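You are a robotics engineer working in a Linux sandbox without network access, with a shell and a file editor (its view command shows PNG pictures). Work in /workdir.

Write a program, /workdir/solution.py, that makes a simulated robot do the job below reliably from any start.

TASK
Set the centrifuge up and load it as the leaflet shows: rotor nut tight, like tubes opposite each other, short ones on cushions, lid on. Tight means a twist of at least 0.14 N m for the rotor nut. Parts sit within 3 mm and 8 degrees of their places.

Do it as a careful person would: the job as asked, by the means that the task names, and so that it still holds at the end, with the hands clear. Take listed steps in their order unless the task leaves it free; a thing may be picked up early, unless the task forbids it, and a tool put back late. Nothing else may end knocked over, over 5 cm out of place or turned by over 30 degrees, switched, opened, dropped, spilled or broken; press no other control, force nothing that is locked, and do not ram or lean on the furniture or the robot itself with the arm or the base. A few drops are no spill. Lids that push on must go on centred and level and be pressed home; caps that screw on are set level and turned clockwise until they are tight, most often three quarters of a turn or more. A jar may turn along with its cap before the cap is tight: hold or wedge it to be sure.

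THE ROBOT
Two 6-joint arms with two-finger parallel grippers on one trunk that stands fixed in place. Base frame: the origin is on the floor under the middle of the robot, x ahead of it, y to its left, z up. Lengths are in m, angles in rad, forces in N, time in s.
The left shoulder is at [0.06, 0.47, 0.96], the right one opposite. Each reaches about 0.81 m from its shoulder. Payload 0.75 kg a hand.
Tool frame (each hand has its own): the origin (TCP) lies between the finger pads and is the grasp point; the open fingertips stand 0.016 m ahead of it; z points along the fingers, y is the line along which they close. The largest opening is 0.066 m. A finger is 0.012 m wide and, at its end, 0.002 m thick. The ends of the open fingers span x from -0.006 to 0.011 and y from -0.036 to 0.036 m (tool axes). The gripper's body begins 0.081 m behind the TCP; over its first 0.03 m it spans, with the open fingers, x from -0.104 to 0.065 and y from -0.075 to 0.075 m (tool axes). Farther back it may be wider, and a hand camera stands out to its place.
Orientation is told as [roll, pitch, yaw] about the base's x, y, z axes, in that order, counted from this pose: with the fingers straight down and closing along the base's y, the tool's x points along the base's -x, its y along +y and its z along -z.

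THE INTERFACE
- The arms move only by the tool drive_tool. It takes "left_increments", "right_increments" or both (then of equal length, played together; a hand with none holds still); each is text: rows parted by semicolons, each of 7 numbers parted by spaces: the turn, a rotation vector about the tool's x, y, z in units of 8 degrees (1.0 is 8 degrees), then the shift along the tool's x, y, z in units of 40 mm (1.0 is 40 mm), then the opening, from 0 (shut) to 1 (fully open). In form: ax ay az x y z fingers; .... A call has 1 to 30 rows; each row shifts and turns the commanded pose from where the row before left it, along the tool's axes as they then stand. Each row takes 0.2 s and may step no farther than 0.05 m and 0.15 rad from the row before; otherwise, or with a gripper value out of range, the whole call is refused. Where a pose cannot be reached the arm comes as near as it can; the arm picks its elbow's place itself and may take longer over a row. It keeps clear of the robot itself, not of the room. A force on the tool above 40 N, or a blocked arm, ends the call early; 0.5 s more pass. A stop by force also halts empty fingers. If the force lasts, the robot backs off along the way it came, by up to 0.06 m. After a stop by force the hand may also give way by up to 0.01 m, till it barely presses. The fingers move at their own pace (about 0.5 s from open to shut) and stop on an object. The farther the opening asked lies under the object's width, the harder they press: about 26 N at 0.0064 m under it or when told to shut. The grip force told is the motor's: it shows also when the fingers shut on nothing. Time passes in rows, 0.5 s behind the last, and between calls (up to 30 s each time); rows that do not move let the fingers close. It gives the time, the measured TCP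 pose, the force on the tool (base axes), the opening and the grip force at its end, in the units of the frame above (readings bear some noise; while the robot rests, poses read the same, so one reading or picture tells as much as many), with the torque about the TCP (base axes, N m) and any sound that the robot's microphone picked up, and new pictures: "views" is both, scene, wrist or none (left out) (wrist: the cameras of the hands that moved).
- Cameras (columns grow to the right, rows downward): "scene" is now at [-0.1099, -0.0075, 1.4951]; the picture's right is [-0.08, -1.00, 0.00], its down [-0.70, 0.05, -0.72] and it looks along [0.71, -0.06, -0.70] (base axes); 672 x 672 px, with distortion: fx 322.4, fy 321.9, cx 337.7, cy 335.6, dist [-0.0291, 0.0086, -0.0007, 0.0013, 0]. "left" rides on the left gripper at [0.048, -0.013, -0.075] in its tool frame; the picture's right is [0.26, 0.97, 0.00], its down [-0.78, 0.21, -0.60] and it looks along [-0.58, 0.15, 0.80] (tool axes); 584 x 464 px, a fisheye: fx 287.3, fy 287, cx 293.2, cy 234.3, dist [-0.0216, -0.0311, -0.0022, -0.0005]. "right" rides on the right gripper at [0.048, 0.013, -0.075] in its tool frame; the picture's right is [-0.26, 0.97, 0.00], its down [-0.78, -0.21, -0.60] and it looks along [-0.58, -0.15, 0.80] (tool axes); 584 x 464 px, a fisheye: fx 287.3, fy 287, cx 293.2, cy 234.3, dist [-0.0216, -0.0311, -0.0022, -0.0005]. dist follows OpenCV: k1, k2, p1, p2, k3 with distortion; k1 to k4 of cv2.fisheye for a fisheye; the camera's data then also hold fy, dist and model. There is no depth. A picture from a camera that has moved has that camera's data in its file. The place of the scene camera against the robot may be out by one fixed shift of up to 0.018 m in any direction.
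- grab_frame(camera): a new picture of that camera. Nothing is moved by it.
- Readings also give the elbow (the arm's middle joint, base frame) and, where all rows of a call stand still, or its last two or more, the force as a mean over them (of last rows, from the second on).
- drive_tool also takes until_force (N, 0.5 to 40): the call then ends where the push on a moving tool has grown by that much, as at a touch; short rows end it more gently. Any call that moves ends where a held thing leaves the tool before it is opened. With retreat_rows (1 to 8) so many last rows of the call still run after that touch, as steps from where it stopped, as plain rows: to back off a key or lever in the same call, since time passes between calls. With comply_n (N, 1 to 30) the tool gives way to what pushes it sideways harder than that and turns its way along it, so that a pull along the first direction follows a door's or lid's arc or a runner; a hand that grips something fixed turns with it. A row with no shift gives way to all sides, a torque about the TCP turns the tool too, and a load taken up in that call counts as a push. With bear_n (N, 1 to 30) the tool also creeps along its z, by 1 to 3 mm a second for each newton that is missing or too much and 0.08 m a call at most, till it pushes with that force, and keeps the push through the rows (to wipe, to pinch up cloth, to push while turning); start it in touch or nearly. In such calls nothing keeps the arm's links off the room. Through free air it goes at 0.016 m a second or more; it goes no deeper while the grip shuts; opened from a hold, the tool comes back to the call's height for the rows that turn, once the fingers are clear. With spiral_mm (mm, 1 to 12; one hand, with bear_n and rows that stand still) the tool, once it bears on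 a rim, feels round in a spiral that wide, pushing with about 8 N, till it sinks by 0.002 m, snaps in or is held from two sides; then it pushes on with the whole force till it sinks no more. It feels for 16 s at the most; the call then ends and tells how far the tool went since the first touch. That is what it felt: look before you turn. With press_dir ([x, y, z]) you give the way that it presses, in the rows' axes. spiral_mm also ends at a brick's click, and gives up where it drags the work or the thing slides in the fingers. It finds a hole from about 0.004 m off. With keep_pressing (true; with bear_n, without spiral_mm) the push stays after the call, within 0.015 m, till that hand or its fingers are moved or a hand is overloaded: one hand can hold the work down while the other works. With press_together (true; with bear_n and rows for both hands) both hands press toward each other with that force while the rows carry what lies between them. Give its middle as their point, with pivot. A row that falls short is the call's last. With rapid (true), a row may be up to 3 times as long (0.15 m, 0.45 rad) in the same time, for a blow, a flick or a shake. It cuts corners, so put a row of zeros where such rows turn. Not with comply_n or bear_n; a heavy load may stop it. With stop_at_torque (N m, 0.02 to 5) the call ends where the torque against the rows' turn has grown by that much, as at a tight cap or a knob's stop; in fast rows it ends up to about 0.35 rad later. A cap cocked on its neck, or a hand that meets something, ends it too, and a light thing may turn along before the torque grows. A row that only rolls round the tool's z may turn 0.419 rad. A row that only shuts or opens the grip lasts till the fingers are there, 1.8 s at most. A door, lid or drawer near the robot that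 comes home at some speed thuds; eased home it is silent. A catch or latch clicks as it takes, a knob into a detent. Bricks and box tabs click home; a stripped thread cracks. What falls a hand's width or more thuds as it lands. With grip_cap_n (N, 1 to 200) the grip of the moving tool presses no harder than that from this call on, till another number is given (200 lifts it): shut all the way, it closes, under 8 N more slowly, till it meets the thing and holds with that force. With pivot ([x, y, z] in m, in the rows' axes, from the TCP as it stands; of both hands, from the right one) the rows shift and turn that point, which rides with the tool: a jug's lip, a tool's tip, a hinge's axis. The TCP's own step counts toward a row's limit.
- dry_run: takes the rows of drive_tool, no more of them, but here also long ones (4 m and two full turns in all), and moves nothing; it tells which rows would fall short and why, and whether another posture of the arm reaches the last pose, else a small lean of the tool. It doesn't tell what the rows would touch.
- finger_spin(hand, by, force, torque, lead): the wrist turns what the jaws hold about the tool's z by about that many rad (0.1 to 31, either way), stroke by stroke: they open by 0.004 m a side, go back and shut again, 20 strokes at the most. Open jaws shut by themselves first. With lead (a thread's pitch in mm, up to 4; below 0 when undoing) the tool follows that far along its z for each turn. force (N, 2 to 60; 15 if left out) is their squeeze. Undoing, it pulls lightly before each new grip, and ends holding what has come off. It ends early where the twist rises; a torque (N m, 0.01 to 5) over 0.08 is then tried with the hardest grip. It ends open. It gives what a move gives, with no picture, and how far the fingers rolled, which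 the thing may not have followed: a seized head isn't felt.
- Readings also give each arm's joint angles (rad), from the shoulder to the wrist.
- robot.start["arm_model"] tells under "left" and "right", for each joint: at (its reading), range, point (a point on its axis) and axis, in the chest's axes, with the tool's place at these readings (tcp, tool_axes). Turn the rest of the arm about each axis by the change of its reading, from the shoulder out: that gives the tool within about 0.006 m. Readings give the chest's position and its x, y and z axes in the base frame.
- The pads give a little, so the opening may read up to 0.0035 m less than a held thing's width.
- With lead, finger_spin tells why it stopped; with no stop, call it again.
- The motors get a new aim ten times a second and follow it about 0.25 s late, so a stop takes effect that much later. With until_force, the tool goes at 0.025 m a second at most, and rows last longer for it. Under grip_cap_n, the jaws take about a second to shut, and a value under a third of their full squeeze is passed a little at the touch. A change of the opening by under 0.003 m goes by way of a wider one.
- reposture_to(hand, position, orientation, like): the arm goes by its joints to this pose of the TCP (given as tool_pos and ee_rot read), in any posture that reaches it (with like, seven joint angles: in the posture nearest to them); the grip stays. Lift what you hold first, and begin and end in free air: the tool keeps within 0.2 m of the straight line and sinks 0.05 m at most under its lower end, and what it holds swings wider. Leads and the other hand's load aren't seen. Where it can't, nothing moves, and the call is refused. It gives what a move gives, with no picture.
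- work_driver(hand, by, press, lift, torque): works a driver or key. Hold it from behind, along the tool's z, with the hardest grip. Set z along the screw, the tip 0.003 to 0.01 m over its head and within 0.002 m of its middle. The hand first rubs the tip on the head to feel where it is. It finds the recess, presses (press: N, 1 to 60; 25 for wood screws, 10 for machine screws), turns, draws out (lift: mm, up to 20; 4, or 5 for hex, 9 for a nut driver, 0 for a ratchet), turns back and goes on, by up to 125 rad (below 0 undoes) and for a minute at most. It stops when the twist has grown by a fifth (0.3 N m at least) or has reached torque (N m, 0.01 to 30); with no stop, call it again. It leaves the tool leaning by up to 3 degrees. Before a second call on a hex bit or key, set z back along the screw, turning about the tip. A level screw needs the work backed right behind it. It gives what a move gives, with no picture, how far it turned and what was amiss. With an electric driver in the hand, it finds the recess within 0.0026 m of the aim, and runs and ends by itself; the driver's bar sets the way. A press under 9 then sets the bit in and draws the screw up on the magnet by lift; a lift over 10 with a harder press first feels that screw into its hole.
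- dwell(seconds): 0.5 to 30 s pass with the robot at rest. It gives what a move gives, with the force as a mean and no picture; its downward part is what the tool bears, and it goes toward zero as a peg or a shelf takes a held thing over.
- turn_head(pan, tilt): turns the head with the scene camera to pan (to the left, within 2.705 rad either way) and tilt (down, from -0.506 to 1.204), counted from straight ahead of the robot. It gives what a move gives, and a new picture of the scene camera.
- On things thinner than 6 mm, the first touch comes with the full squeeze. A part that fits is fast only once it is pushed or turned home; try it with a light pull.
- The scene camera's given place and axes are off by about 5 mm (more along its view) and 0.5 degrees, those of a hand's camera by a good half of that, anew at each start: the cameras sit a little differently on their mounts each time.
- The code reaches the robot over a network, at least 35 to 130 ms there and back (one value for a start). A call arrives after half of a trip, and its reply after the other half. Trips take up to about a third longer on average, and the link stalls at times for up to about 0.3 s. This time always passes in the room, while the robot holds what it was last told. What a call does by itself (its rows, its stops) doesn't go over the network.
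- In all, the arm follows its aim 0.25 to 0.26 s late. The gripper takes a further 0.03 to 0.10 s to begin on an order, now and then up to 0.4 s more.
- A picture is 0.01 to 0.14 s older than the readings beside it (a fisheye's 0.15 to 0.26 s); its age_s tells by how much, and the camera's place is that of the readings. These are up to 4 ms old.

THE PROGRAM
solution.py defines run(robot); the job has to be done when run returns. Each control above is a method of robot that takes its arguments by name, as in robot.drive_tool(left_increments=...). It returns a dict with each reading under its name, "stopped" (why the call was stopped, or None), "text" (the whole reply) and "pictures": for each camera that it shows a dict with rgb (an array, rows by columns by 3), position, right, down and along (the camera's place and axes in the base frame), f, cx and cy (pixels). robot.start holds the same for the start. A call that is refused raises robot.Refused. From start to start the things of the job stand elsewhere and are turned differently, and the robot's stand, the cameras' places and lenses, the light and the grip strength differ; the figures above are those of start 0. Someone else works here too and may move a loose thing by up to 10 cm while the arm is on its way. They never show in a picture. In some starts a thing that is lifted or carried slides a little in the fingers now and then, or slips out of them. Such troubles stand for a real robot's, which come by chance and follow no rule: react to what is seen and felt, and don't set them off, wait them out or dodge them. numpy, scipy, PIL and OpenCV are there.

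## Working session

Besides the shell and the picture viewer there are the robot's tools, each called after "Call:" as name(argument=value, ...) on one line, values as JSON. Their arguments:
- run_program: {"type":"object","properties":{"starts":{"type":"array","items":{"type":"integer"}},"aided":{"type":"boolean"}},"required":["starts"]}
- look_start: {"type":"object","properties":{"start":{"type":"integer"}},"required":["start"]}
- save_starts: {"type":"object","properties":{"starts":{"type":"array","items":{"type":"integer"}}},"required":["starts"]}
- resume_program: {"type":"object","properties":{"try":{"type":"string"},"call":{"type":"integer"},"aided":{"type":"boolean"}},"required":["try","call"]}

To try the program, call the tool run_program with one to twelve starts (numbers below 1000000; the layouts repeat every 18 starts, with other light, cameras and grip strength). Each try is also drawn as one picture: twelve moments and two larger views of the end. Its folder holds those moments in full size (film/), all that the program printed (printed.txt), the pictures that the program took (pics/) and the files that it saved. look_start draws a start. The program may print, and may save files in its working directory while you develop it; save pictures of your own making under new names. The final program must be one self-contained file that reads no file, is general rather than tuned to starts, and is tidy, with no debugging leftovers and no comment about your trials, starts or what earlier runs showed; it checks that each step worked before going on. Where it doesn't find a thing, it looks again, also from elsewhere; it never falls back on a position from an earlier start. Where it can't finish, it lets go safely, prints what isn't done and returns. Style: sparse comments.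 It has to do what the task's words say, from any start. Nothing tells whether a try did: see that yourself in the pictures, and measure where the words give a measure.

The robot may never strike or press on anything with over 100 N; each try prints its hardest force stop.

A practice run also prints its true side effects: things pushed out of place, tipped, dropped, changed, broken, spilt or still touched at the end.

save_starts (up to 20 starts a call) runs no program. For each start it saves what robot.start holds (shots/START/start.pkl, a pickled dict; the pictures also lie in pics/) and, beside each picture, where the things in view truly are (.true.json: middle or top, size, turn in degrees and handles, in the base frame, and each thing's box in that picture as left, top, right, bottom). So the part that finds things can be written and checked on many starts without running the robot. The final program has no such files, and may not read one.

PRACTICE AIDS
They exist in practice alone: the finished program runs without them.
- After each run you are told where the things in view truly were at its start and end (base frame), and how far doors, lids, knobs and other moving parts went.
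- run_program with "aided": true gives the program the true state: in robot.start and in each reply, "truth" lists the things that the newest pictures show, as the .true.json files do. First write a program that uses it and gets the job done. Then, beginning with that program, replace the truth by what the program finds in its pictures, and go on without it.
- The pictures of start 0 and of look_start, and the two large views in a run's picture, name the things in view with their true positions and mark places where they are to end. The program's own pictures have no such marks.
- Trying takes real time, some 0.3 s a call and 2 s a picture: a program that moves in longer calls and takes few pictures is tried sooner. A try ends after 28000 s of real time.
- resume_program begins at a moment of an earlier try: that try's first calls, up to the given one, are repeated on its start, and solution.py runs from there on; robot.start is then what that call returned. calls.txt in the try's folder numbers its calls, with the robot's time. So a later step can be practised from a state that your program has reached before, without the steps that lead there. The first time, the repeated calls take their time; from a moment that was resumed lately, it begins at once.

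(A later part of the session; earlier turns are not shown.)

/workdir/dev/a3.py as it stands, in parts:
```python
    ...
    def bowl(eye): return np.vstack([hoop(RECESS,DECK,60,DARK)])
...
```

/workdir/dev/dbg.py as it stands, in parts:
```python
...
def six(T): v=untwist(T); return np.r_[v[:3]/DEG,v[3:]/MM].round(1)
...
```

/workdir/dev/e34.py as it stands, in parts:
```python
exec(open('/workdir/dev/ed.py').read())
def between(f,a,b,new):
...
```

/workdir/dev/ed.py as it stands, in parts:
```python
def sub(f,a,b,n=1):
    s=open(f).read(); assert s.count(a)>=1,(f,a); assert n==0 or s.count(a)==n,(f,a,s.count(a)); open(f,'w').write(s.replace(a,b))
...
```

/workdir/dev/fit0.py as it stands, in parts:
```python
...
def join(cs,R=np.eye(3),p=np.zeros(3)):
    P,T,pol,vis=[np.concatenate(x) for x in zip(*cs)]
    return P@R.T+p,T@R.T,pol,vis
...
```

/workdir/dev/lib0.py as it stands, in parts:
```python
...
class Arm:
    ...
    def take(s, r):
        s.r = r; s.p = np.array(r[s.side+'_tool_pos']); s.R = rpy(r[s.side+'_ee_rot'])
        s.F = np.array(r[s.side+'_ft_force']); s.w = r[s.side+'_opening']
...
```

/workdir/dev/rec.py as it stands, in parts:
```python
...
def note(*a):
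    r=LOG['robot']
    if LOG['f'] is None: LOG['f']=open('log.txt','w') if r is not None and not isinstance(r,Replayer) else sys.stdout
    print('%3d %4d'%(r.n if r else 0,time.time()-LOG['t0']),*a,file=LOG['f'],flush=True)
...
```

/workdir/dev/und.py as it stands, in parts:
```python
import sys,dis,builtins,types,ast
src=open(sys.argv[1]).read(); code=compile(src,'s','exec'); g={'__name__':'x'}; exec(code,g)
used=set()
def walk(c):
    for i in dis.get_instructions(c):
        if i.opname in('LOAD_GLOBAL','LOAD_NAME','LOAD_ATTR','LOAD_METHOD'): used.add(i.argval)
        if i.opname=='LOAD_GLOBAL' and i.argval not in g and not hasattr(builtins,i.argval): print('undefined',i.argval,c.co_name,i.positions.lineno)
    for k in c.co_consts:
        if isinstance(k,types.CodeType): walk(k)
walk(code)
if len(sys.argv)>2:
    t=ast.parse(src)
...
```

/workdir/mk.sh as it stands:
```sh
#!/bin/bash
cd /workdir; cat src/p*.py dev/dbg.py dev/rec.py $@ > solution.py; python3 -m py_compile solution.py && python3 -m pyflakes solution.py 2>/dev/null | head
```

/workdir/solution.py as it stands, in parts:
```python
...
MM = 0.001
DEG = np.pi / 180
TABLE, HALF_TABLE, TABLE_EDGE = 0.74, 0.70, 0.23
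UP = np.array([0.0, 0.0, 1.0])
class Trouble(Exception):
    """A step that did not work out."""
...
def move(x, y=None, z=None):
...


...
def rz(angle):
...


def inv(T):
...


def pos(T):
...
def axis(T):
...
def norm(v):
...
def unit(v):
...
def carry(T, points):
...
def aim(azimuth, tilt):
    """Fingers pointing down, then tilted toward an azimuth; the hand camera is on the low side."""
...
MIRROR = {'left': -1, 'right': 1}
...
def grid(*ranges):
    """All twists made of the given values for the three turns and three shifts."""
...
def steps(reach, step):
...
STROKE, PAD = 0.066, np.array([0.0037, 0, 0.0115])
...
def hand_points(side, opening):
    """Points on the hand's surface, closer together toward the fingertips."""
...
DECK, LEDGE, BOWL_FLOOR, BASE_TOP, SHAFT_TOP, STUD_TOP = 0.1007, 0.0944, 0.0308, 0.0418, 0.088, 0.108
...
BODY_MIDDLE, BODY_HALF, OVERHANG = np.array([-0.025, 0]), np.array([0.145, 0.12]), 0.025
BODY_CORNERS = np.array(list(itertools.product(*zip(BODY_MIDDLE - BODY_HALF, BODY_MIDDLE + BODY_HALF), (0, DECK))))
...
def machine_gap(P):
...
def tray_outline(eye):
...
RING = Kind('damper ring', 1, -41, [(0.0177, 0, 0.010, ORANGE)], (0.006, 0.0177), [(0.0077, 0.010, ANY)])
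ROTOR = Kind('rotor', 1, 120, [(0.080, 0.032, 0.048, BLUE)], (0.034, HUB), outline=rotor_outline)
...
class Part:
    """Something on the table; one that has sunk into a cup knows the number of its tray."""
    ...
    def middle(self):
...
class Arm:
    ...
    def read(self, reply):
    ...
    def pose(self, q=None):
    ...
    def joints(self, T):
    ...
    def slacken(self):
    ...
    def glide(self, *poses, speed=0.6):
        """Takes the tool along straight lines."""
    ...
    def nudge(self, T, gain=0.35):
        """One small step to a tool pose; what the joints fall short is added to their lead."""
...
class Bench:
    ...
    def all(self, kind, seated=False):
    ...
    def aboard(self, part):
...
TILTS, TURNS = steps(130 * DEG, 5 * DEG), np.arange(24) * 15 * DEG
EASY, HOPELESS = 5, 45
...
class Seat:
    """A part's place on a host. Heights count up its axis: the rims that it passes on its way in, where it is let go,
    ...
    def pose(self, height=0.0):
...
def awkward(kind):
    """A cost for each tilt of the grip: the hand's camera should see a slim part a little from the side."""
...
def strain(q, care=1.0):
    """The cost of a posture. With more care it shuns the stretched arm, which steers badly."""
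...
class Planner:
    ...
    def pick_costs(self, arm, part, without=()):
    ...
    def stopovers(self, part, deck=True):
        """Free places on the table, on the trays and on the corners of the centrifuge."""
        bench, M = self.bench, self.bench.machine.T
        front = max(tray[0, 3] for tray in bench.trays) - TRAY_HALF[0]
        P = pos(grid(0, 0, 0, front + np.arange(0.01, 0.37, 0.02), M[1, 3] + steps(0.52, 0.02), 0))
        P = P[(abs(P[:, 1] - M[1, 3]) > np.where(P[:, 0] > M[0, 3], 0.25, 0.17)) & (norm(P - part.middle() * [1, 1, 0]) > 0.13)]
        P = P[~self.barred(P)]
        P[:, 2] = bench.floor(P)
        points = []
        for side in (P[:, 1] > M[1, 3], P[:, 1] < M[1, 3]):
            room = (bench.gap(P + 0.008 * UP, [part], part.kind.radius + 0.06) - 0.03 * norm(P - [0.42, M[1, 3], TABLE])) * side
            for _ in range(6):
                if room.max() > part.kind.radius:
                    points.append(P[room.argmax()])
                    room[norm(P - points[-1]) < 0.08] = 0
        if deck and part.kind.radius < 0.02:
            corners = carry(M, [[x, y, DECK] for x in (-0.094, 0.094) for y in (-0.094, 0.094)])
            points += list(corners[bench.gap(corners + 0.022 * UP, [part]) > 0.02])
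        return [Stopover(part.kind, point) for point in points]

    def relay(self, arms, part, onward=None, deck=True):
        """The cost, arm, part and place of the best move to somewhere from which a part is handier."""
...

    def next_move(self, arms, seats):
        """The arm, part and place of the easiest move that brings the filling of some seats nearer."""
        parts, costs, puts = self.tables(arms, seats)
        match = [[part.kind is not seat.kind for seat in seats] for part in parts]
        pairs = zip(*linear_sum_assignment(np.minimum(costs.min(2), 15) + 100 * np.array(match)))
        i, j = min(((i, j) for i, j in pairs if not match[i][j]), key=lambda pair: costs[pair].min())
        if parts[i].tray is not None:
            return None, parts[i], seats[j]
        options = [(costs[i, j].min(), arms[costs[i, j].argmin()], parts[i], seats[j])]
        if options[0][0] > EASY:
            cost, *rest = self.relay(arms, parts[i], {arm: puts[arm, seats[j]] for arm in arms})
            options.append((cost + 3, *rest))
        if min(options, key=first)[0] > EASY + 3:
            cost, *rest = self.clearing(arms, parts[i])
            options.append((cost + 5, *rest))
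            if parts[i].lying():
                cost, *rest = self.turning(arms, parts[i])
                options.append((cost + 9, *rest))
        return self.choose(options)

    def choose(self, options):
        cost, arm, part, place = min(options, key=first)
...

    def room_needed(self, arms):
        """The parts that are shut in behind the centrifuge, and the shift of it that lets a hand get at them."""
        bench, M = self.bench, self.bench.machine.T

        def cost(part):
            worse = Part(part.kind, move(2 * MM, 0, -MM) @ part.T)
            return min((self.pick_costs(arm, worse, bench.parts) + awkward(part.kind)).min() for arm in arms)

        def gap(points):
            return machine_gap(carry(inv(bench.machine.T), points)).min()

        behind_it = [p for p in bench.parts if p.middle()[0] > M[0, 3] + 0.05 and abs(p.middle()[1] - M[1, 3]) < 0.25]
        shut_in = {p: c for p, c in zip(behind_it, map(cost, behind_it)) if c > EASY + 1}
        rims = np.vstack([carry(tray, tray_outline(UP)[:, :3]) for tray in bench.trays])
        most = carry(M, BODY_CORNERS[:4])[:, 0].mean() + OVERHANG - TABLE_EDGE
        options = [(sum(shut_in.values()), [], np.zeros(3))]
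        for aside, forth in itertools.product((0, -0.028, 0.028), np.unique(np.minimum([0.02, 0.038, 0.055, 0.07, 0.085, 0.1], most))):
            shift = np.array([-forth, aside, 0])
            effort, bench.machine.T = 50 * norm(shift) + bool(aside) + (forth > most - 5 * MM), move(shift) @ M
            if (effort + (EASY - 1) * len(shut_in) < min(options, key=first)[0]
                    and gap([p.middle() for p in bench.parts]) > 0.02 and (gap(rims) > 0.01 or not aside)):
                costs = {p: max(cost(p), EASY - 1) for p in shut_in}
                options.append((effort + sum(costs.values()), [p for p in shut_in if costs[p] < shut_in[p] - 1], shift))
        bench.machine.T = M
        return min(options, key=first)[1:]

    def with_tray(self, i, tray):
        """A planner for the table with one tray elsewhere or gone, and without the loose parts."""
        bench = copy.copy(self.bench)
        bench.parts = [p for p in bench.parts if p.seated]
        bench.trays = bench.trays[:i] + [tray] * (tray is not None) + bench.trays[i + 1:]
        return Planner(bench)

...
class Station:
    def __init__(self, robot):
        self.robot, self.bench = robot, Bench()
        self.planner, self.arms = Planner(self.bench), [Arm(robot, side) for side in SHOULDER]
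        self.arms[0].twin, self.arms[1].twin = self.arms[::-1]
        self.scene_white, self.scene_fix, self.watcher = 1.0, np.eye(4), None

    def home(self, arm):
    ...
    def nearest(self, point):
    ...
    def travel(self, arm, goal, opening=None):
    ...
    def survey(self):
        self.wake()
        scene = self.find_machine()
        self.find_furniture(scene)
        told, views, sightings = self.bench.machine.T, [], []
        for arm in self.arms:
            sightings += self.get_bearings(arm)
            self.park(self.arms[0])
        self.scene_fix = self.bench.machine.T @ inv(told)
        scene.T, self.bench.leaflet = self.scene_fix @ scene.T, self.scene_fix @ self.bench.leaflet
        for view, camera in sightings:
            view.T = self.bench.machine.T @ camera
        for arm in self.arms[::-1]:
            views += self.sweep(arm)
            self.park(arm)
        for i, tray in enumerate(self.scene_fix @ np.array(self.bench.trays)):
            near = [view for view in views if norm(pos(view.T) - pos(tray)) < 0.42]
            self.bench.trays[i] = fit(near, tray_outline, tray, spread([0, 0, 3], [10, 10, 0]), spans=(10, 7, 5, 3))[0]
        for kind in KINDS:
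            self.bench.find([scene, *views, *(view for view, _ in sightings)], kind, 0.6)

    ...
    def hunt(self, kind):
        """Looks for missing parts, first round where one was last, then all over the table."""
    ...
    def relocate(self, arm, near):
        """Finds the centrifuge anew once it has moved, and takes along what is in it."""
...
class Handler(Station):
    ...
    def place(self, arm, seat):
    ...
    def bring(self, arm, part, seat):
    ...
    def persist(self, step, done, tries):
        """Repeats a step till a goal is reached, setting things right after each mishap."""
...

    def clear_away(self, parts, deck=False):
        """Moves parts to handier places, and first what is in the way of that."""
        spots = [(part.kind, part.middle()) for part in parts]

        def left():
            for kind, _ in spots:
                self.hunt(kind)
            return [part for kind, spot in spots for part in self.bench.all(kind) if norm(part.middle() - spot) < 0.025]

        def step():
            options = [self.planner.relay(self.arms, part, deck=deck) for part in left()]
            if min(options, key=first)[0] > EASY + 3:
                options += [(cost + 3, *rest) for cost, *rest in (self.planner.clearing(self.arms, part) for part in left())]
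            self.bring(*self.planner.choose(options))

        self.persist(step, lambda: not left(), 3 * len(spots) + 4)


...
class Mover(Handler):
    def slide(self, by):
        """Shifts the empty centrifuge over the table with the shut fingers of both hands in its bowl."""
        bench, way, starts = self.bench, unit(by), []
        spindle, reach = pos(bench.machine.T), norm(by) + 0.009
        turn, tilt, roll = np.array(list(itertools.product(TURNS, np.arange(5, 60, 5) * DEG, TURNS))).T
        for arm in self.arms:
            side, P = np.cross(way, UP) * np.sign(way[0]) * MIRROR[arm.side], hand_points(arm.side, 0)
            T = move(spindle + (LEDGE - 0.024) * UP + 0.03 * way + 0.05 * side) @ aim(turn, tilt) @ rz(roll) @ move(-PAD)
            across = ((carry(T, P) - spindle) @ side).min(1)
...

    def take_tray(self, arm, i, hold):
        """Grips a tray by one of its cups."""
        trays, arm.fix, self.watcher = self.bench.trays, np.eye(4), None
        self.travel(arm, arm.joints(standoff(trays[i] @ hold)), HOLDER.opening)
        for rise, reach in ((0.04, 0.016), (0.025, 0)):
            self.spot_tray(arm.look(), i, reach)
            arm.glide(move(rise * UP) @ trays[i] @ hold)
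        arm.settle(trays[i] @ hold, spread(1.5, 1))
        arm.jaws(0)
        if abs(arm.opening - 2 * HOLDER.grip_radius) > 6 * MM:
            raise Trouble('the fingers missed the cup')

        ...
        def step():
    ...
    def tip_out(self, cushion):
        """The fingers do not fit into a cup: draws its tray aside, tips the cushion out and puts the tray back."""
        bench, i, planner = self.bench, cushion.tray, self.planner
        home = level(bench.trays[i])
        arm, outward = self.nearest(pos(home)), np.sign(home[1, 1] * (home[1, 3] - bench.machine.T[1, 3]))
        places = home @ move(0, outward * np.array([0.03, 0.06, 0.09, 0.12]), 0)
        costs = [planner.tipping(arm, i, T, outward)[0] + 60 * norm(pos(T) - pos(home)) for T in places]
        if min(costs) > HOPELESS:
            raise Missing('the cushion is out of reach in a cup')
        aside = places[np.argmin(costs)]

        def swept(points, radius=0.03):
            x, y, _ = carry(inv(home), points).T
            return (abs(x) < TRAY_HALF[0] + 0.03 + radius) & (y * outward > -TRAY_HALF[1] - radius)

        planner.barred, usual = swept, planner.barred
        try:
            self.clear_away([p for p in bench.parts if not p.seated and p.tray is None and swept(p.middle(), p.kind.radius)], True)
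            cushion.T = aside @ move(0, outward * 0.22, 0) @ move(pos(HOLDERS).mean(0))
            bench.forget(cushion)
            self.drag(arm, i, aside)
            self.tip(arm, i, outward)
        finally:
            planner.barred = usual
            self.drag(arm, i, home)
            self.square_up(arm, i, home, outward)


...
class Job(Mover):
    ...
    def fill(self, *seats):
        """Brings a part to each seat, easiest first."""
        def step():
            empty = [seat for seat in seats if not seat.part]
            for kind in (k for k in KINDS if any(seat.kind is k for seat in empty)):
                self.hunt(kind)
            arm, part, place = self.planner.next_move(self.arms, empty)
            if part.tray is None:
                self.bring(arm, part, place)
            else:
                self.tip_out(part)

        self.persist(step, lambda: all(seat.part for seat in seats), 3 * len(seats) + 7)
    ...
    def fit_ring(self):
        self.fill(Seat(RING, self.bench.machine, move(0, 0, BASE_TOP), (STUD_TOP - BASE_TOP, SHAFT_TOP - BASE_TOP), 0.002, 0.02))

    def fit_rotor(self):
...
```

```bash
cd /workdir; cat dev/ed.py; grep -n "def between" -A6 dev/e34.py; cat > dev/e36.py <<'EOF'
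exec(open('/workdir/dev/ed.py').read())
def between(f, a, b, new):
    s = open(f).read(); i = s.index(a); j = s.index(b, i); assert s.count(a) == 1; open(f, 'w').write(s[:i] + new + s[j:])

sub(p6, "        P = pos(grid(0, 0, 0, front + np.arange(0.01, 0.37, 0.02), M[1, 3] + steps(0.52, 0.02), 0))\n",
        "        width = 0.52 if part.kind.radius < 0.02 else 0.6\n        P = pos(grid(0, 0, 0, front + np.arange(0.01, 0.37, 0.02), M[1, 3] + steps(width, 0.02), 0))\n")
sub(p6, '''    def next_move(self, arms, seats):
        """The arm, part and place of the easiest move that brings the filling of some seats nearer."""''',
'''    def next_moves(self, arms, seats):
        """The cost, arm, part and place of the easiest move that fills one of some seats, and of detours to it."""''')
sub(p6, "            return None, parts[i], seats[j]\n", "            return [(np.inf, None, parts[i], seats[j])]\n")
sub(p6, "        return self.choose(options)\n\n    def choose", "        return options\n\n    def choose")
between(p6, "    def room_needed(self, arms):", "    def with_tray(", '''    def access(self, arms, part, shift):
        """What it costs to take a part, with the centrifuge shifted and nothing else in the way."""
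        bench, worse = copy.copy(self.bench), Part(part.kind, move(2 * MM, 0, -MM) @ part.T)
        bench.machine, bench.parts = Part(None, move(shift) @ bench.machine.T), []
        return max(EASY - 1, min((Planner(bench).pick_costs(arm, worse) + awkward(part.kind)).min() for arm in arms))

    def shut_in(self, arms, part, shift):
        """Whether the centrifuge, after a shift, has a part behind it that is hard to take."""
        x, y, _ = part.middle() - pos(self.bench.machine.T) - shift
        return x > 0.05 and abs(y) < 0.25 and not self.bench.aboard(part) and self.access(arms, part, shift) > EASY + 1

    def room_needed(self, arms):
        """The shift of the centrifuge that lets a hand get at the parts behind it."""
        bench, M, stay = self.bench, self.bench.machine.T, np.zeros(3)
        parts = [p for p in bench.parts if self.shut_in(arms, p, stay)]
        others = np.array([p.middle() for p in bench.parts if not bench.aboard(p)])
        rims = np.vstack([carry(tray, tray_outline(UP)[:, :3]) for tray in bench.trays])
        most = max(0, carry(M, BODY_CORNERS[:4])[:, 0].mean() + OVERHANG - TABLE_EDGE)
        options = [(sum(self.access(arms, p, stay) for p in parts), stay)]
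        for aside, forth in itertools.product((0, -0.028, 0.028), np.unique(np.minimum([0.02, 0.038, 0.055, 0.07, 0.085, 0.1], most))):
            shift = np.array([-forth, aside, 0])
            effort = 50 * norm(shift) + bool(aside) + (forth > most - 5 * MM) + 6 * len(bench.all(ROTOR, True))
            to_parts, to_trays = (machine_gap(carry(inv(move(shift) @ M), P)).min() for P in (others, rims))
            if effort + (EASY - 1) * len(parts) < min(options, key=first)[0] and to_parts > 0.02 and (to_trays > 0.01 or not aside):
                options.append((effort + sum(self.access(arms, p, shift) for p in parts), shift))
        note('room', [p.kind.name[:4] for p in parts], round(most / MM), ' '.join('%.0f,%.0f:%.1f' % (*s[:2] / MM, c) for c, s in options), '->', min(options, key=first)[1] / MM)  #D
        return min(options, key=first)[1]

''')

between(p8, "    def clear_away(self, parts, deck=False):", "        def step():\n            options = [self.planner.relay(", '''    def clear_away(self, in_the_way, deck=False):
        """Moves the parts that meet a test to handier places, and first what hinders that."""
        def left():
            for kind in kinds:
                self.hunt(kind)
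            return [part for part in self.bench.parts if not part.seated and in_the_way(part)]

''')
sub(p8, "        self.persist(step, lambda: not left(), 3 * len(spots) + 4)", '''        kinds = [part.kind for part in self.bench.parts if not part.seated and in_the_way(part)]
        self.persist(step, lambda: not left(), 3 * len(kinds) + 4)''')

between(p9, "    def slide(self, by):", "    def take_tray(", '''    def purchase(self, arm, way, reach):
        """Where the shut fingers enter the bowl to push it one way, and where they meet its wall."""
        bench, spindle, P = self.bench, pos(self.bench.machine.T), hand_points(arm.side, 0)
        toward, (out, aside, depth) = way, (0.03, 0.05, 0.024)
        for rotor in bench.all(ROTOR, True):
            # With the rotor in, there is room only beside its flats.
            corners = (rotor.T @ rz(TURNS[2::4]))[:, :3, 0]
            toward, (out, aside, depth) = corners[np.argmax(corners @ way)], (0.076, 0.044, 0.019)
        side = np.cross(toward, UP) * np.sign(toward[0]) * MIRROR[arm.side]
        turn, tilt, roll = np.array(list(itertools.product(TURNS, np.arange(5, 60, 5) * DEG, TURNS))).T
        T = move(spindle + (LEDGE - depth) * UP + out * toward + aside * side) @ aim(turn, tilt) @ rz(roll) @ move(-PAD)
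        across = ((carry(T, P) - spindle) @ side).min(1)
        extra = (strain(arm.joints(move((reach + 0.065 - out) * way) @ T)) + 20 * (axis(T) @ way - 0.2) ** 2 + tilt
                 + 300 * np.maximum(aside - 0.02 - across, 0))
        cost = self.planner.cost(arm, [T, move(0.012 * UP) @ T], 0, extra=extra)
        T, free = T[cost.argmin()], np.arange(0, 0.06, MM)[:, None] * way
        note('slide', arm.side, round(cost.min(), 1), six(T), arm.joints(T).round(2))  #D
        if cost.min() > 5 * EASY:
            raise Trouble('the %s hand cannot shift the centrifuge' % arm.side)
        return arm, T, move(free[np.argmax(machine_gap(carry(inv(bench.machine.T) @ move(free) @ T, P).reshape(-1, 3)).reshape(len(free), -1).min(1) < 0)]) @ T

    def slide(self, by):
        """Shifts the centrifuge over the table with the shut fingers of both hands in its bowl."""
        machine, way, reach = self.bench.machine, unit(by), norm(by) + 0.009
        starts = [self.purchase(arm, way, reach) for arm in self.arms]
        for arm, T, _ in starts:
            arm.fix, self.watcher = np.eye(4), None
            self.travel(arm, arm.joints(move(0.09 * UP) @ T), 0)
        for arm, T, touch in starts:
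            arm.glide(T, touch)
            note('   in', six(inv(arm.pose()) @ touch), arm.force)  #D

        def gone():
            return np.mean([(pos(arm.pose()) - pos(touch)) @ way for arm, _, touch in starts])

        def push(arm, touch, ahead):
            above = arm.pose()[2, 3] - touch[2, 3]
            rise = np.clip(0.5 * MM * (arm.force[2] - 5), -above, 2 * MM)
            note('   push', round(gone() / MM), ((pos(arm.pose()) - pos(touch)) / MM).round(), arm.force)  #D
            return norm(arm.force) < 29 and arm.nudge(move(ahead * way + (above + rise) * UP) @ touch, 0.6)

        for _ in range(50):
            ahead = min(gone() + 0.008, reach + 0.002)
            if gone() > reach or any(push(arm, touch, ahead) for arm, _, touch in starts):
                break
        shift = (gone() - 0.007) * way
        for arm in self.arms:
            arm.slacken()
        for arm, T, touch in starts:
            back = move(pos(T) - pos(touch) - 0.003 * way) @ arm.pose()
            arm.glide(back, move(0.08 * UP) @ back)
        self.relocate(self.nearest(pos(machine.T)), move(shift) @ machine.T)

    def make_room(self):
        """Draws the centrifuge forward off parts that are shut in behind it, and leaves it near its place.

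        Returns whether it was moved."""
        machine, planner, origin = self.bench.machine, self.planner, self.origin
        start, shift, aims = pos(machine.T), planner.room_needed(self.arms), iter((0.018, 0.026, 0.033, 0.033))

        def to_go():
            x, y, _ = start + shift - pos(machine.T)
            return np.array([x, np.clip(y, 1.5 * x, -1.5 * x), 0])

        def near_origin():
            return norm(pos(machine.T) - origin) < 0.041

        def freed(part):
            back = origin - pos(machine.T)
            return planner.shut_in(self.arms, part, back) and planner.access(self.arms, part, 0 * back) < planner.access(self.arms, part, back) - 1

        try:
            with contextlib.suppress(Trouble):
                self.persist(lambda: self.slide(to_go()), lambda: to_go()[0] > -0.008, 3)
            moved = norm(pos(machine.T) - start) > 0.005
            if not near_origin():
                self.clear_away(freed)
        finally:
            self.persist(lambda: self.slide(origin - [next(aims), 0, 0] - pos(machine.T)), near_origin, 4)
        return moved

''')
sub(p9, "            self.clear_away([p for p in bench.parts if not p.seated and p.tray is None and swept(p.middle(), p.kind.radius)], True)\n",
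        "            self.clear_away(lambda part: part.tray is None and swept(part.middle(), part.kind.radius), True)\n")
sub(p9, '''            arm, part, place = self.planner.next_move(self.arms, empty)
            if part.tray is None:
                self.bring(arm, part, place)
            else:
                self.tip_out(part)
''', '''            options = self.planner.next_moves(self.arms, empty)
            cost, _, part, _ = min(options, key=first)
            if part.tray is not None:
                self.tip_out(part)
            elif cost < EASY + 3 or not self.make_room():
                self.bring(*self.planner.choose(options))
''')
sub(p9, '''        self.fill(Seat(RING, self.bench.machine, move(0, 0, BASE_TOP), (STUD_TOP - BASE_TOP, SHAFT_TOP - BASE_TOP), 0.002, 0.02))
''', '''        seat = Seat(RING, self.bench.machine, move(0, 0, BASE_TOP), (STUD_TOP - BASE_TOP, SHAFT_TOP - BASE_TOP), 0.002, 0.02)
        try:
            self.fill(seat)
        except Missing:
            # The ring is low enough to hide under the rotor's skirt.
            self.hunt(ROTOR)
            spot = self.bench.all(ROTOR)[0].middle()
            self.clear_away(lambda part: part.kind is ROTOR and norm(part.middle() - spot) < 0.11)
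            self.fill(seat)
''')
sub(p7, "        self.scene_white, self.scene_fix, self.watcher = 1.0, np.eye(4), None\n", "        self.scene_white, self.scene_fix, self.watcher, self.origin = 1.0, np.eye(4), None, None\n")
sub(p7, "        self.scene_fix = self.bench.machine.T @ inv(told)\n", "        self.origin, self.scene_fix = pos(self.bench.machine.T), self.bench.machine.T @ inv(told)\n")
EOF
python3 dev/e36.py; ./mk.sh; python3 dev/und.py solution.py; cat dev/lay.py | head -40
```

```text
def sub(f,a,b,n=1):
    s=open(f).read(); assert s.count(a)>=1,(f,a); assert n==0 or s.count(a)==n,(f,a,s.count(a)); open(f,'w').write(s.replace(a,b))
p1,p2,p3,p4,p5,p6,p7,p8,p9=['/workdir/src/'+x+'.py' for x in 'p1_geom p2_vision p3_things p4_arm p5_bench p6_plan p7_see p8_job p9_job'.split()]
2:def between(f,a,b,new):
3-    s=open(f).read(); i=s.index(a); j=s.index(b,i); open(f,'w').write(s[:i]+new+s[j:])
4-between(p2,"    def mask(self, hue):","    def normals",'''    def mask(self, hue, shade=0.5):
5-        """Where the picture has a hue (in degrees from red toward blue) or, for None, is darker than a shade of grey."""
6-        log = np.log(self.rgb + 14)
7-        strength, angle = cv2.cartToPolar(log[..., 0] - log[..., 1], log[..., 2] - log[..., 1])
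8-        if hue is None:
class Fake:
    def __init__(s,n): s.start=pickle.load(open(f'/workdir/shots/{n}/start.pkl','rb'))
def layout(n):
    job=Job(Fake(n)); b=job.bench; b.machine.T=true_machine(n)
    view=View(job.robot.start['pictures']['scene']); view=View(job.robot.start['pictures']['scene'],neutral(view,b.machine.T))
    T,m=fit([view],machine_outline,b.machine.T,spread([0,0,5],[20,20,0]),spans=(10,6,4,3,2,2)); view.T=b.machine.T@inv(T)@view.T
    job.find_furniture(view)
    b.trays=[fit([view],tray_outline,t,spread([0,0,3],[10,10,0]),spans=(4,3,2))[0] for t in b.trays]
    lists=[json.load(open(f))['things'] for f in glob.glob(f'/workdir/shots/{n}/pics/*.true.json')]
    for k,T,t in all_true(lists):
        if t['tilt']>45: T=move(t['centre'])@rz(np.radians(t['yaw']))@ry(np.pi/2)@move(0,0,-k.length/2)
        if k is ROTOR: T=T@rz(90*DEG)
        b.parts.append(Part(k,T))
    if not b.all(LID):
        tray=max(b.trays,key=lambda t:norm(pos(t)-pos(b.all(ROTOR)[0].T))); b.parts.append(Part(LID,tray@move(-0.02,0,TRAY_FLOOR)))
    for k in (RING,NUT,GREEN_TUBE,CUSHION):
        if len(b.all(k))<k.count:
            f=b.find([view],k,0.15)
            for p in f[k.count-len(b.all(k))+len(f):]: b.parts.remove(p)
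    for a in job.arms: a.q=job.home(a)
    return job
_layout=layout
def layout(n):
    f=glob.glob(f'/workdir/runs/021_start{n}/snap/*.pkl')
    if not f: return _layout(n)
    job=thaw(f[0],None); job.arms[0].twin,job.arms[1].twin=job.arms[::-1]; job.bench.missed=[]
    return job
```

```bash
cd /workdir && ls && wc -l src/* && cat mk.sh && ls dev
```

```text
__pycache__
dev
lg.sh
mk.sh
pics
runs
shots
solution.py
src
src_030
src_031
src_032
src_033
src_034
src_035
src_old1
src_old2
src_old3
start0
v
   147 src/p1_geom.py
   276 src/p2_vision.py
   248 src/p3_things.py
   211 src/p4_arm.py
   179 src/p5_bench.py
   348 src/p6_plan.py
   315 src/p7_see.py
   325 src/p8_job.py
   372 src/p9_job.py
  2421 total
#!/bin/bash
cd /workdir; cat src/p*.py dev/dbg.py dev/rec.py $@ > solution.py; python3 -m py_compile solution.py && python3 -m pyflakes solution.py 2>/dev/null | head
a1.py
a2.py
a3.py
a4.py
a5.py
a6.py
a7.py
a8.py
bun.py
bun2.py
cfit.py
cx.py
d0.py
dbg.py
dk.py
dk2.py
dk3.py
e1.py
e2.py
e3.py
e33.py
e33b.py
e33c.py
e33d.py
e33e.py
e33f.py
e34.py
e34b.py
e35.py
e36.py
e4.py
ed.py
edge.py
ev.py
fa.py
ffit.py
ffit2.py
ffit3.py
ffit4.py
final_035.py
fit0.py
fit1.py
h1.py
h2.py
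he.py
ins.py
j2.py
j3.py
j4.py
j5.py
j6.py
j7.py
j8.py
j9.py
jl.py
k1.py
k2.py
kfit.py
kfit2.py
kfit3.py
kin0.py
l10.py
l11.py
l16.py
l8.py
l9.py
lay.py
ld.py
lib0.py
loadjob.py
map.py
mont.py
ms.py
mv.py
n1.py
n2.py
n3.py
n4.py
n5.py
n6.py
n74.py
plan.py
pp.py
raw.py
rec.py
resume.txt
rfit.py
rp.py
sb.py
sh.py
smoke.py
smoke2.py
sol_031.py
st.py
strip.py
sv.py
t1.py
t2.py
t3.py
t8.py
t8b.py
tip.py
tk.py
tr.py
und.py
unused.py
vis0.py
vw.py
x1.py
x10.py
x10a.py
x11.py
x2.py
x3.py
x4.py
x5.py
x6.py
x7.py
x8.py
x9.py
```

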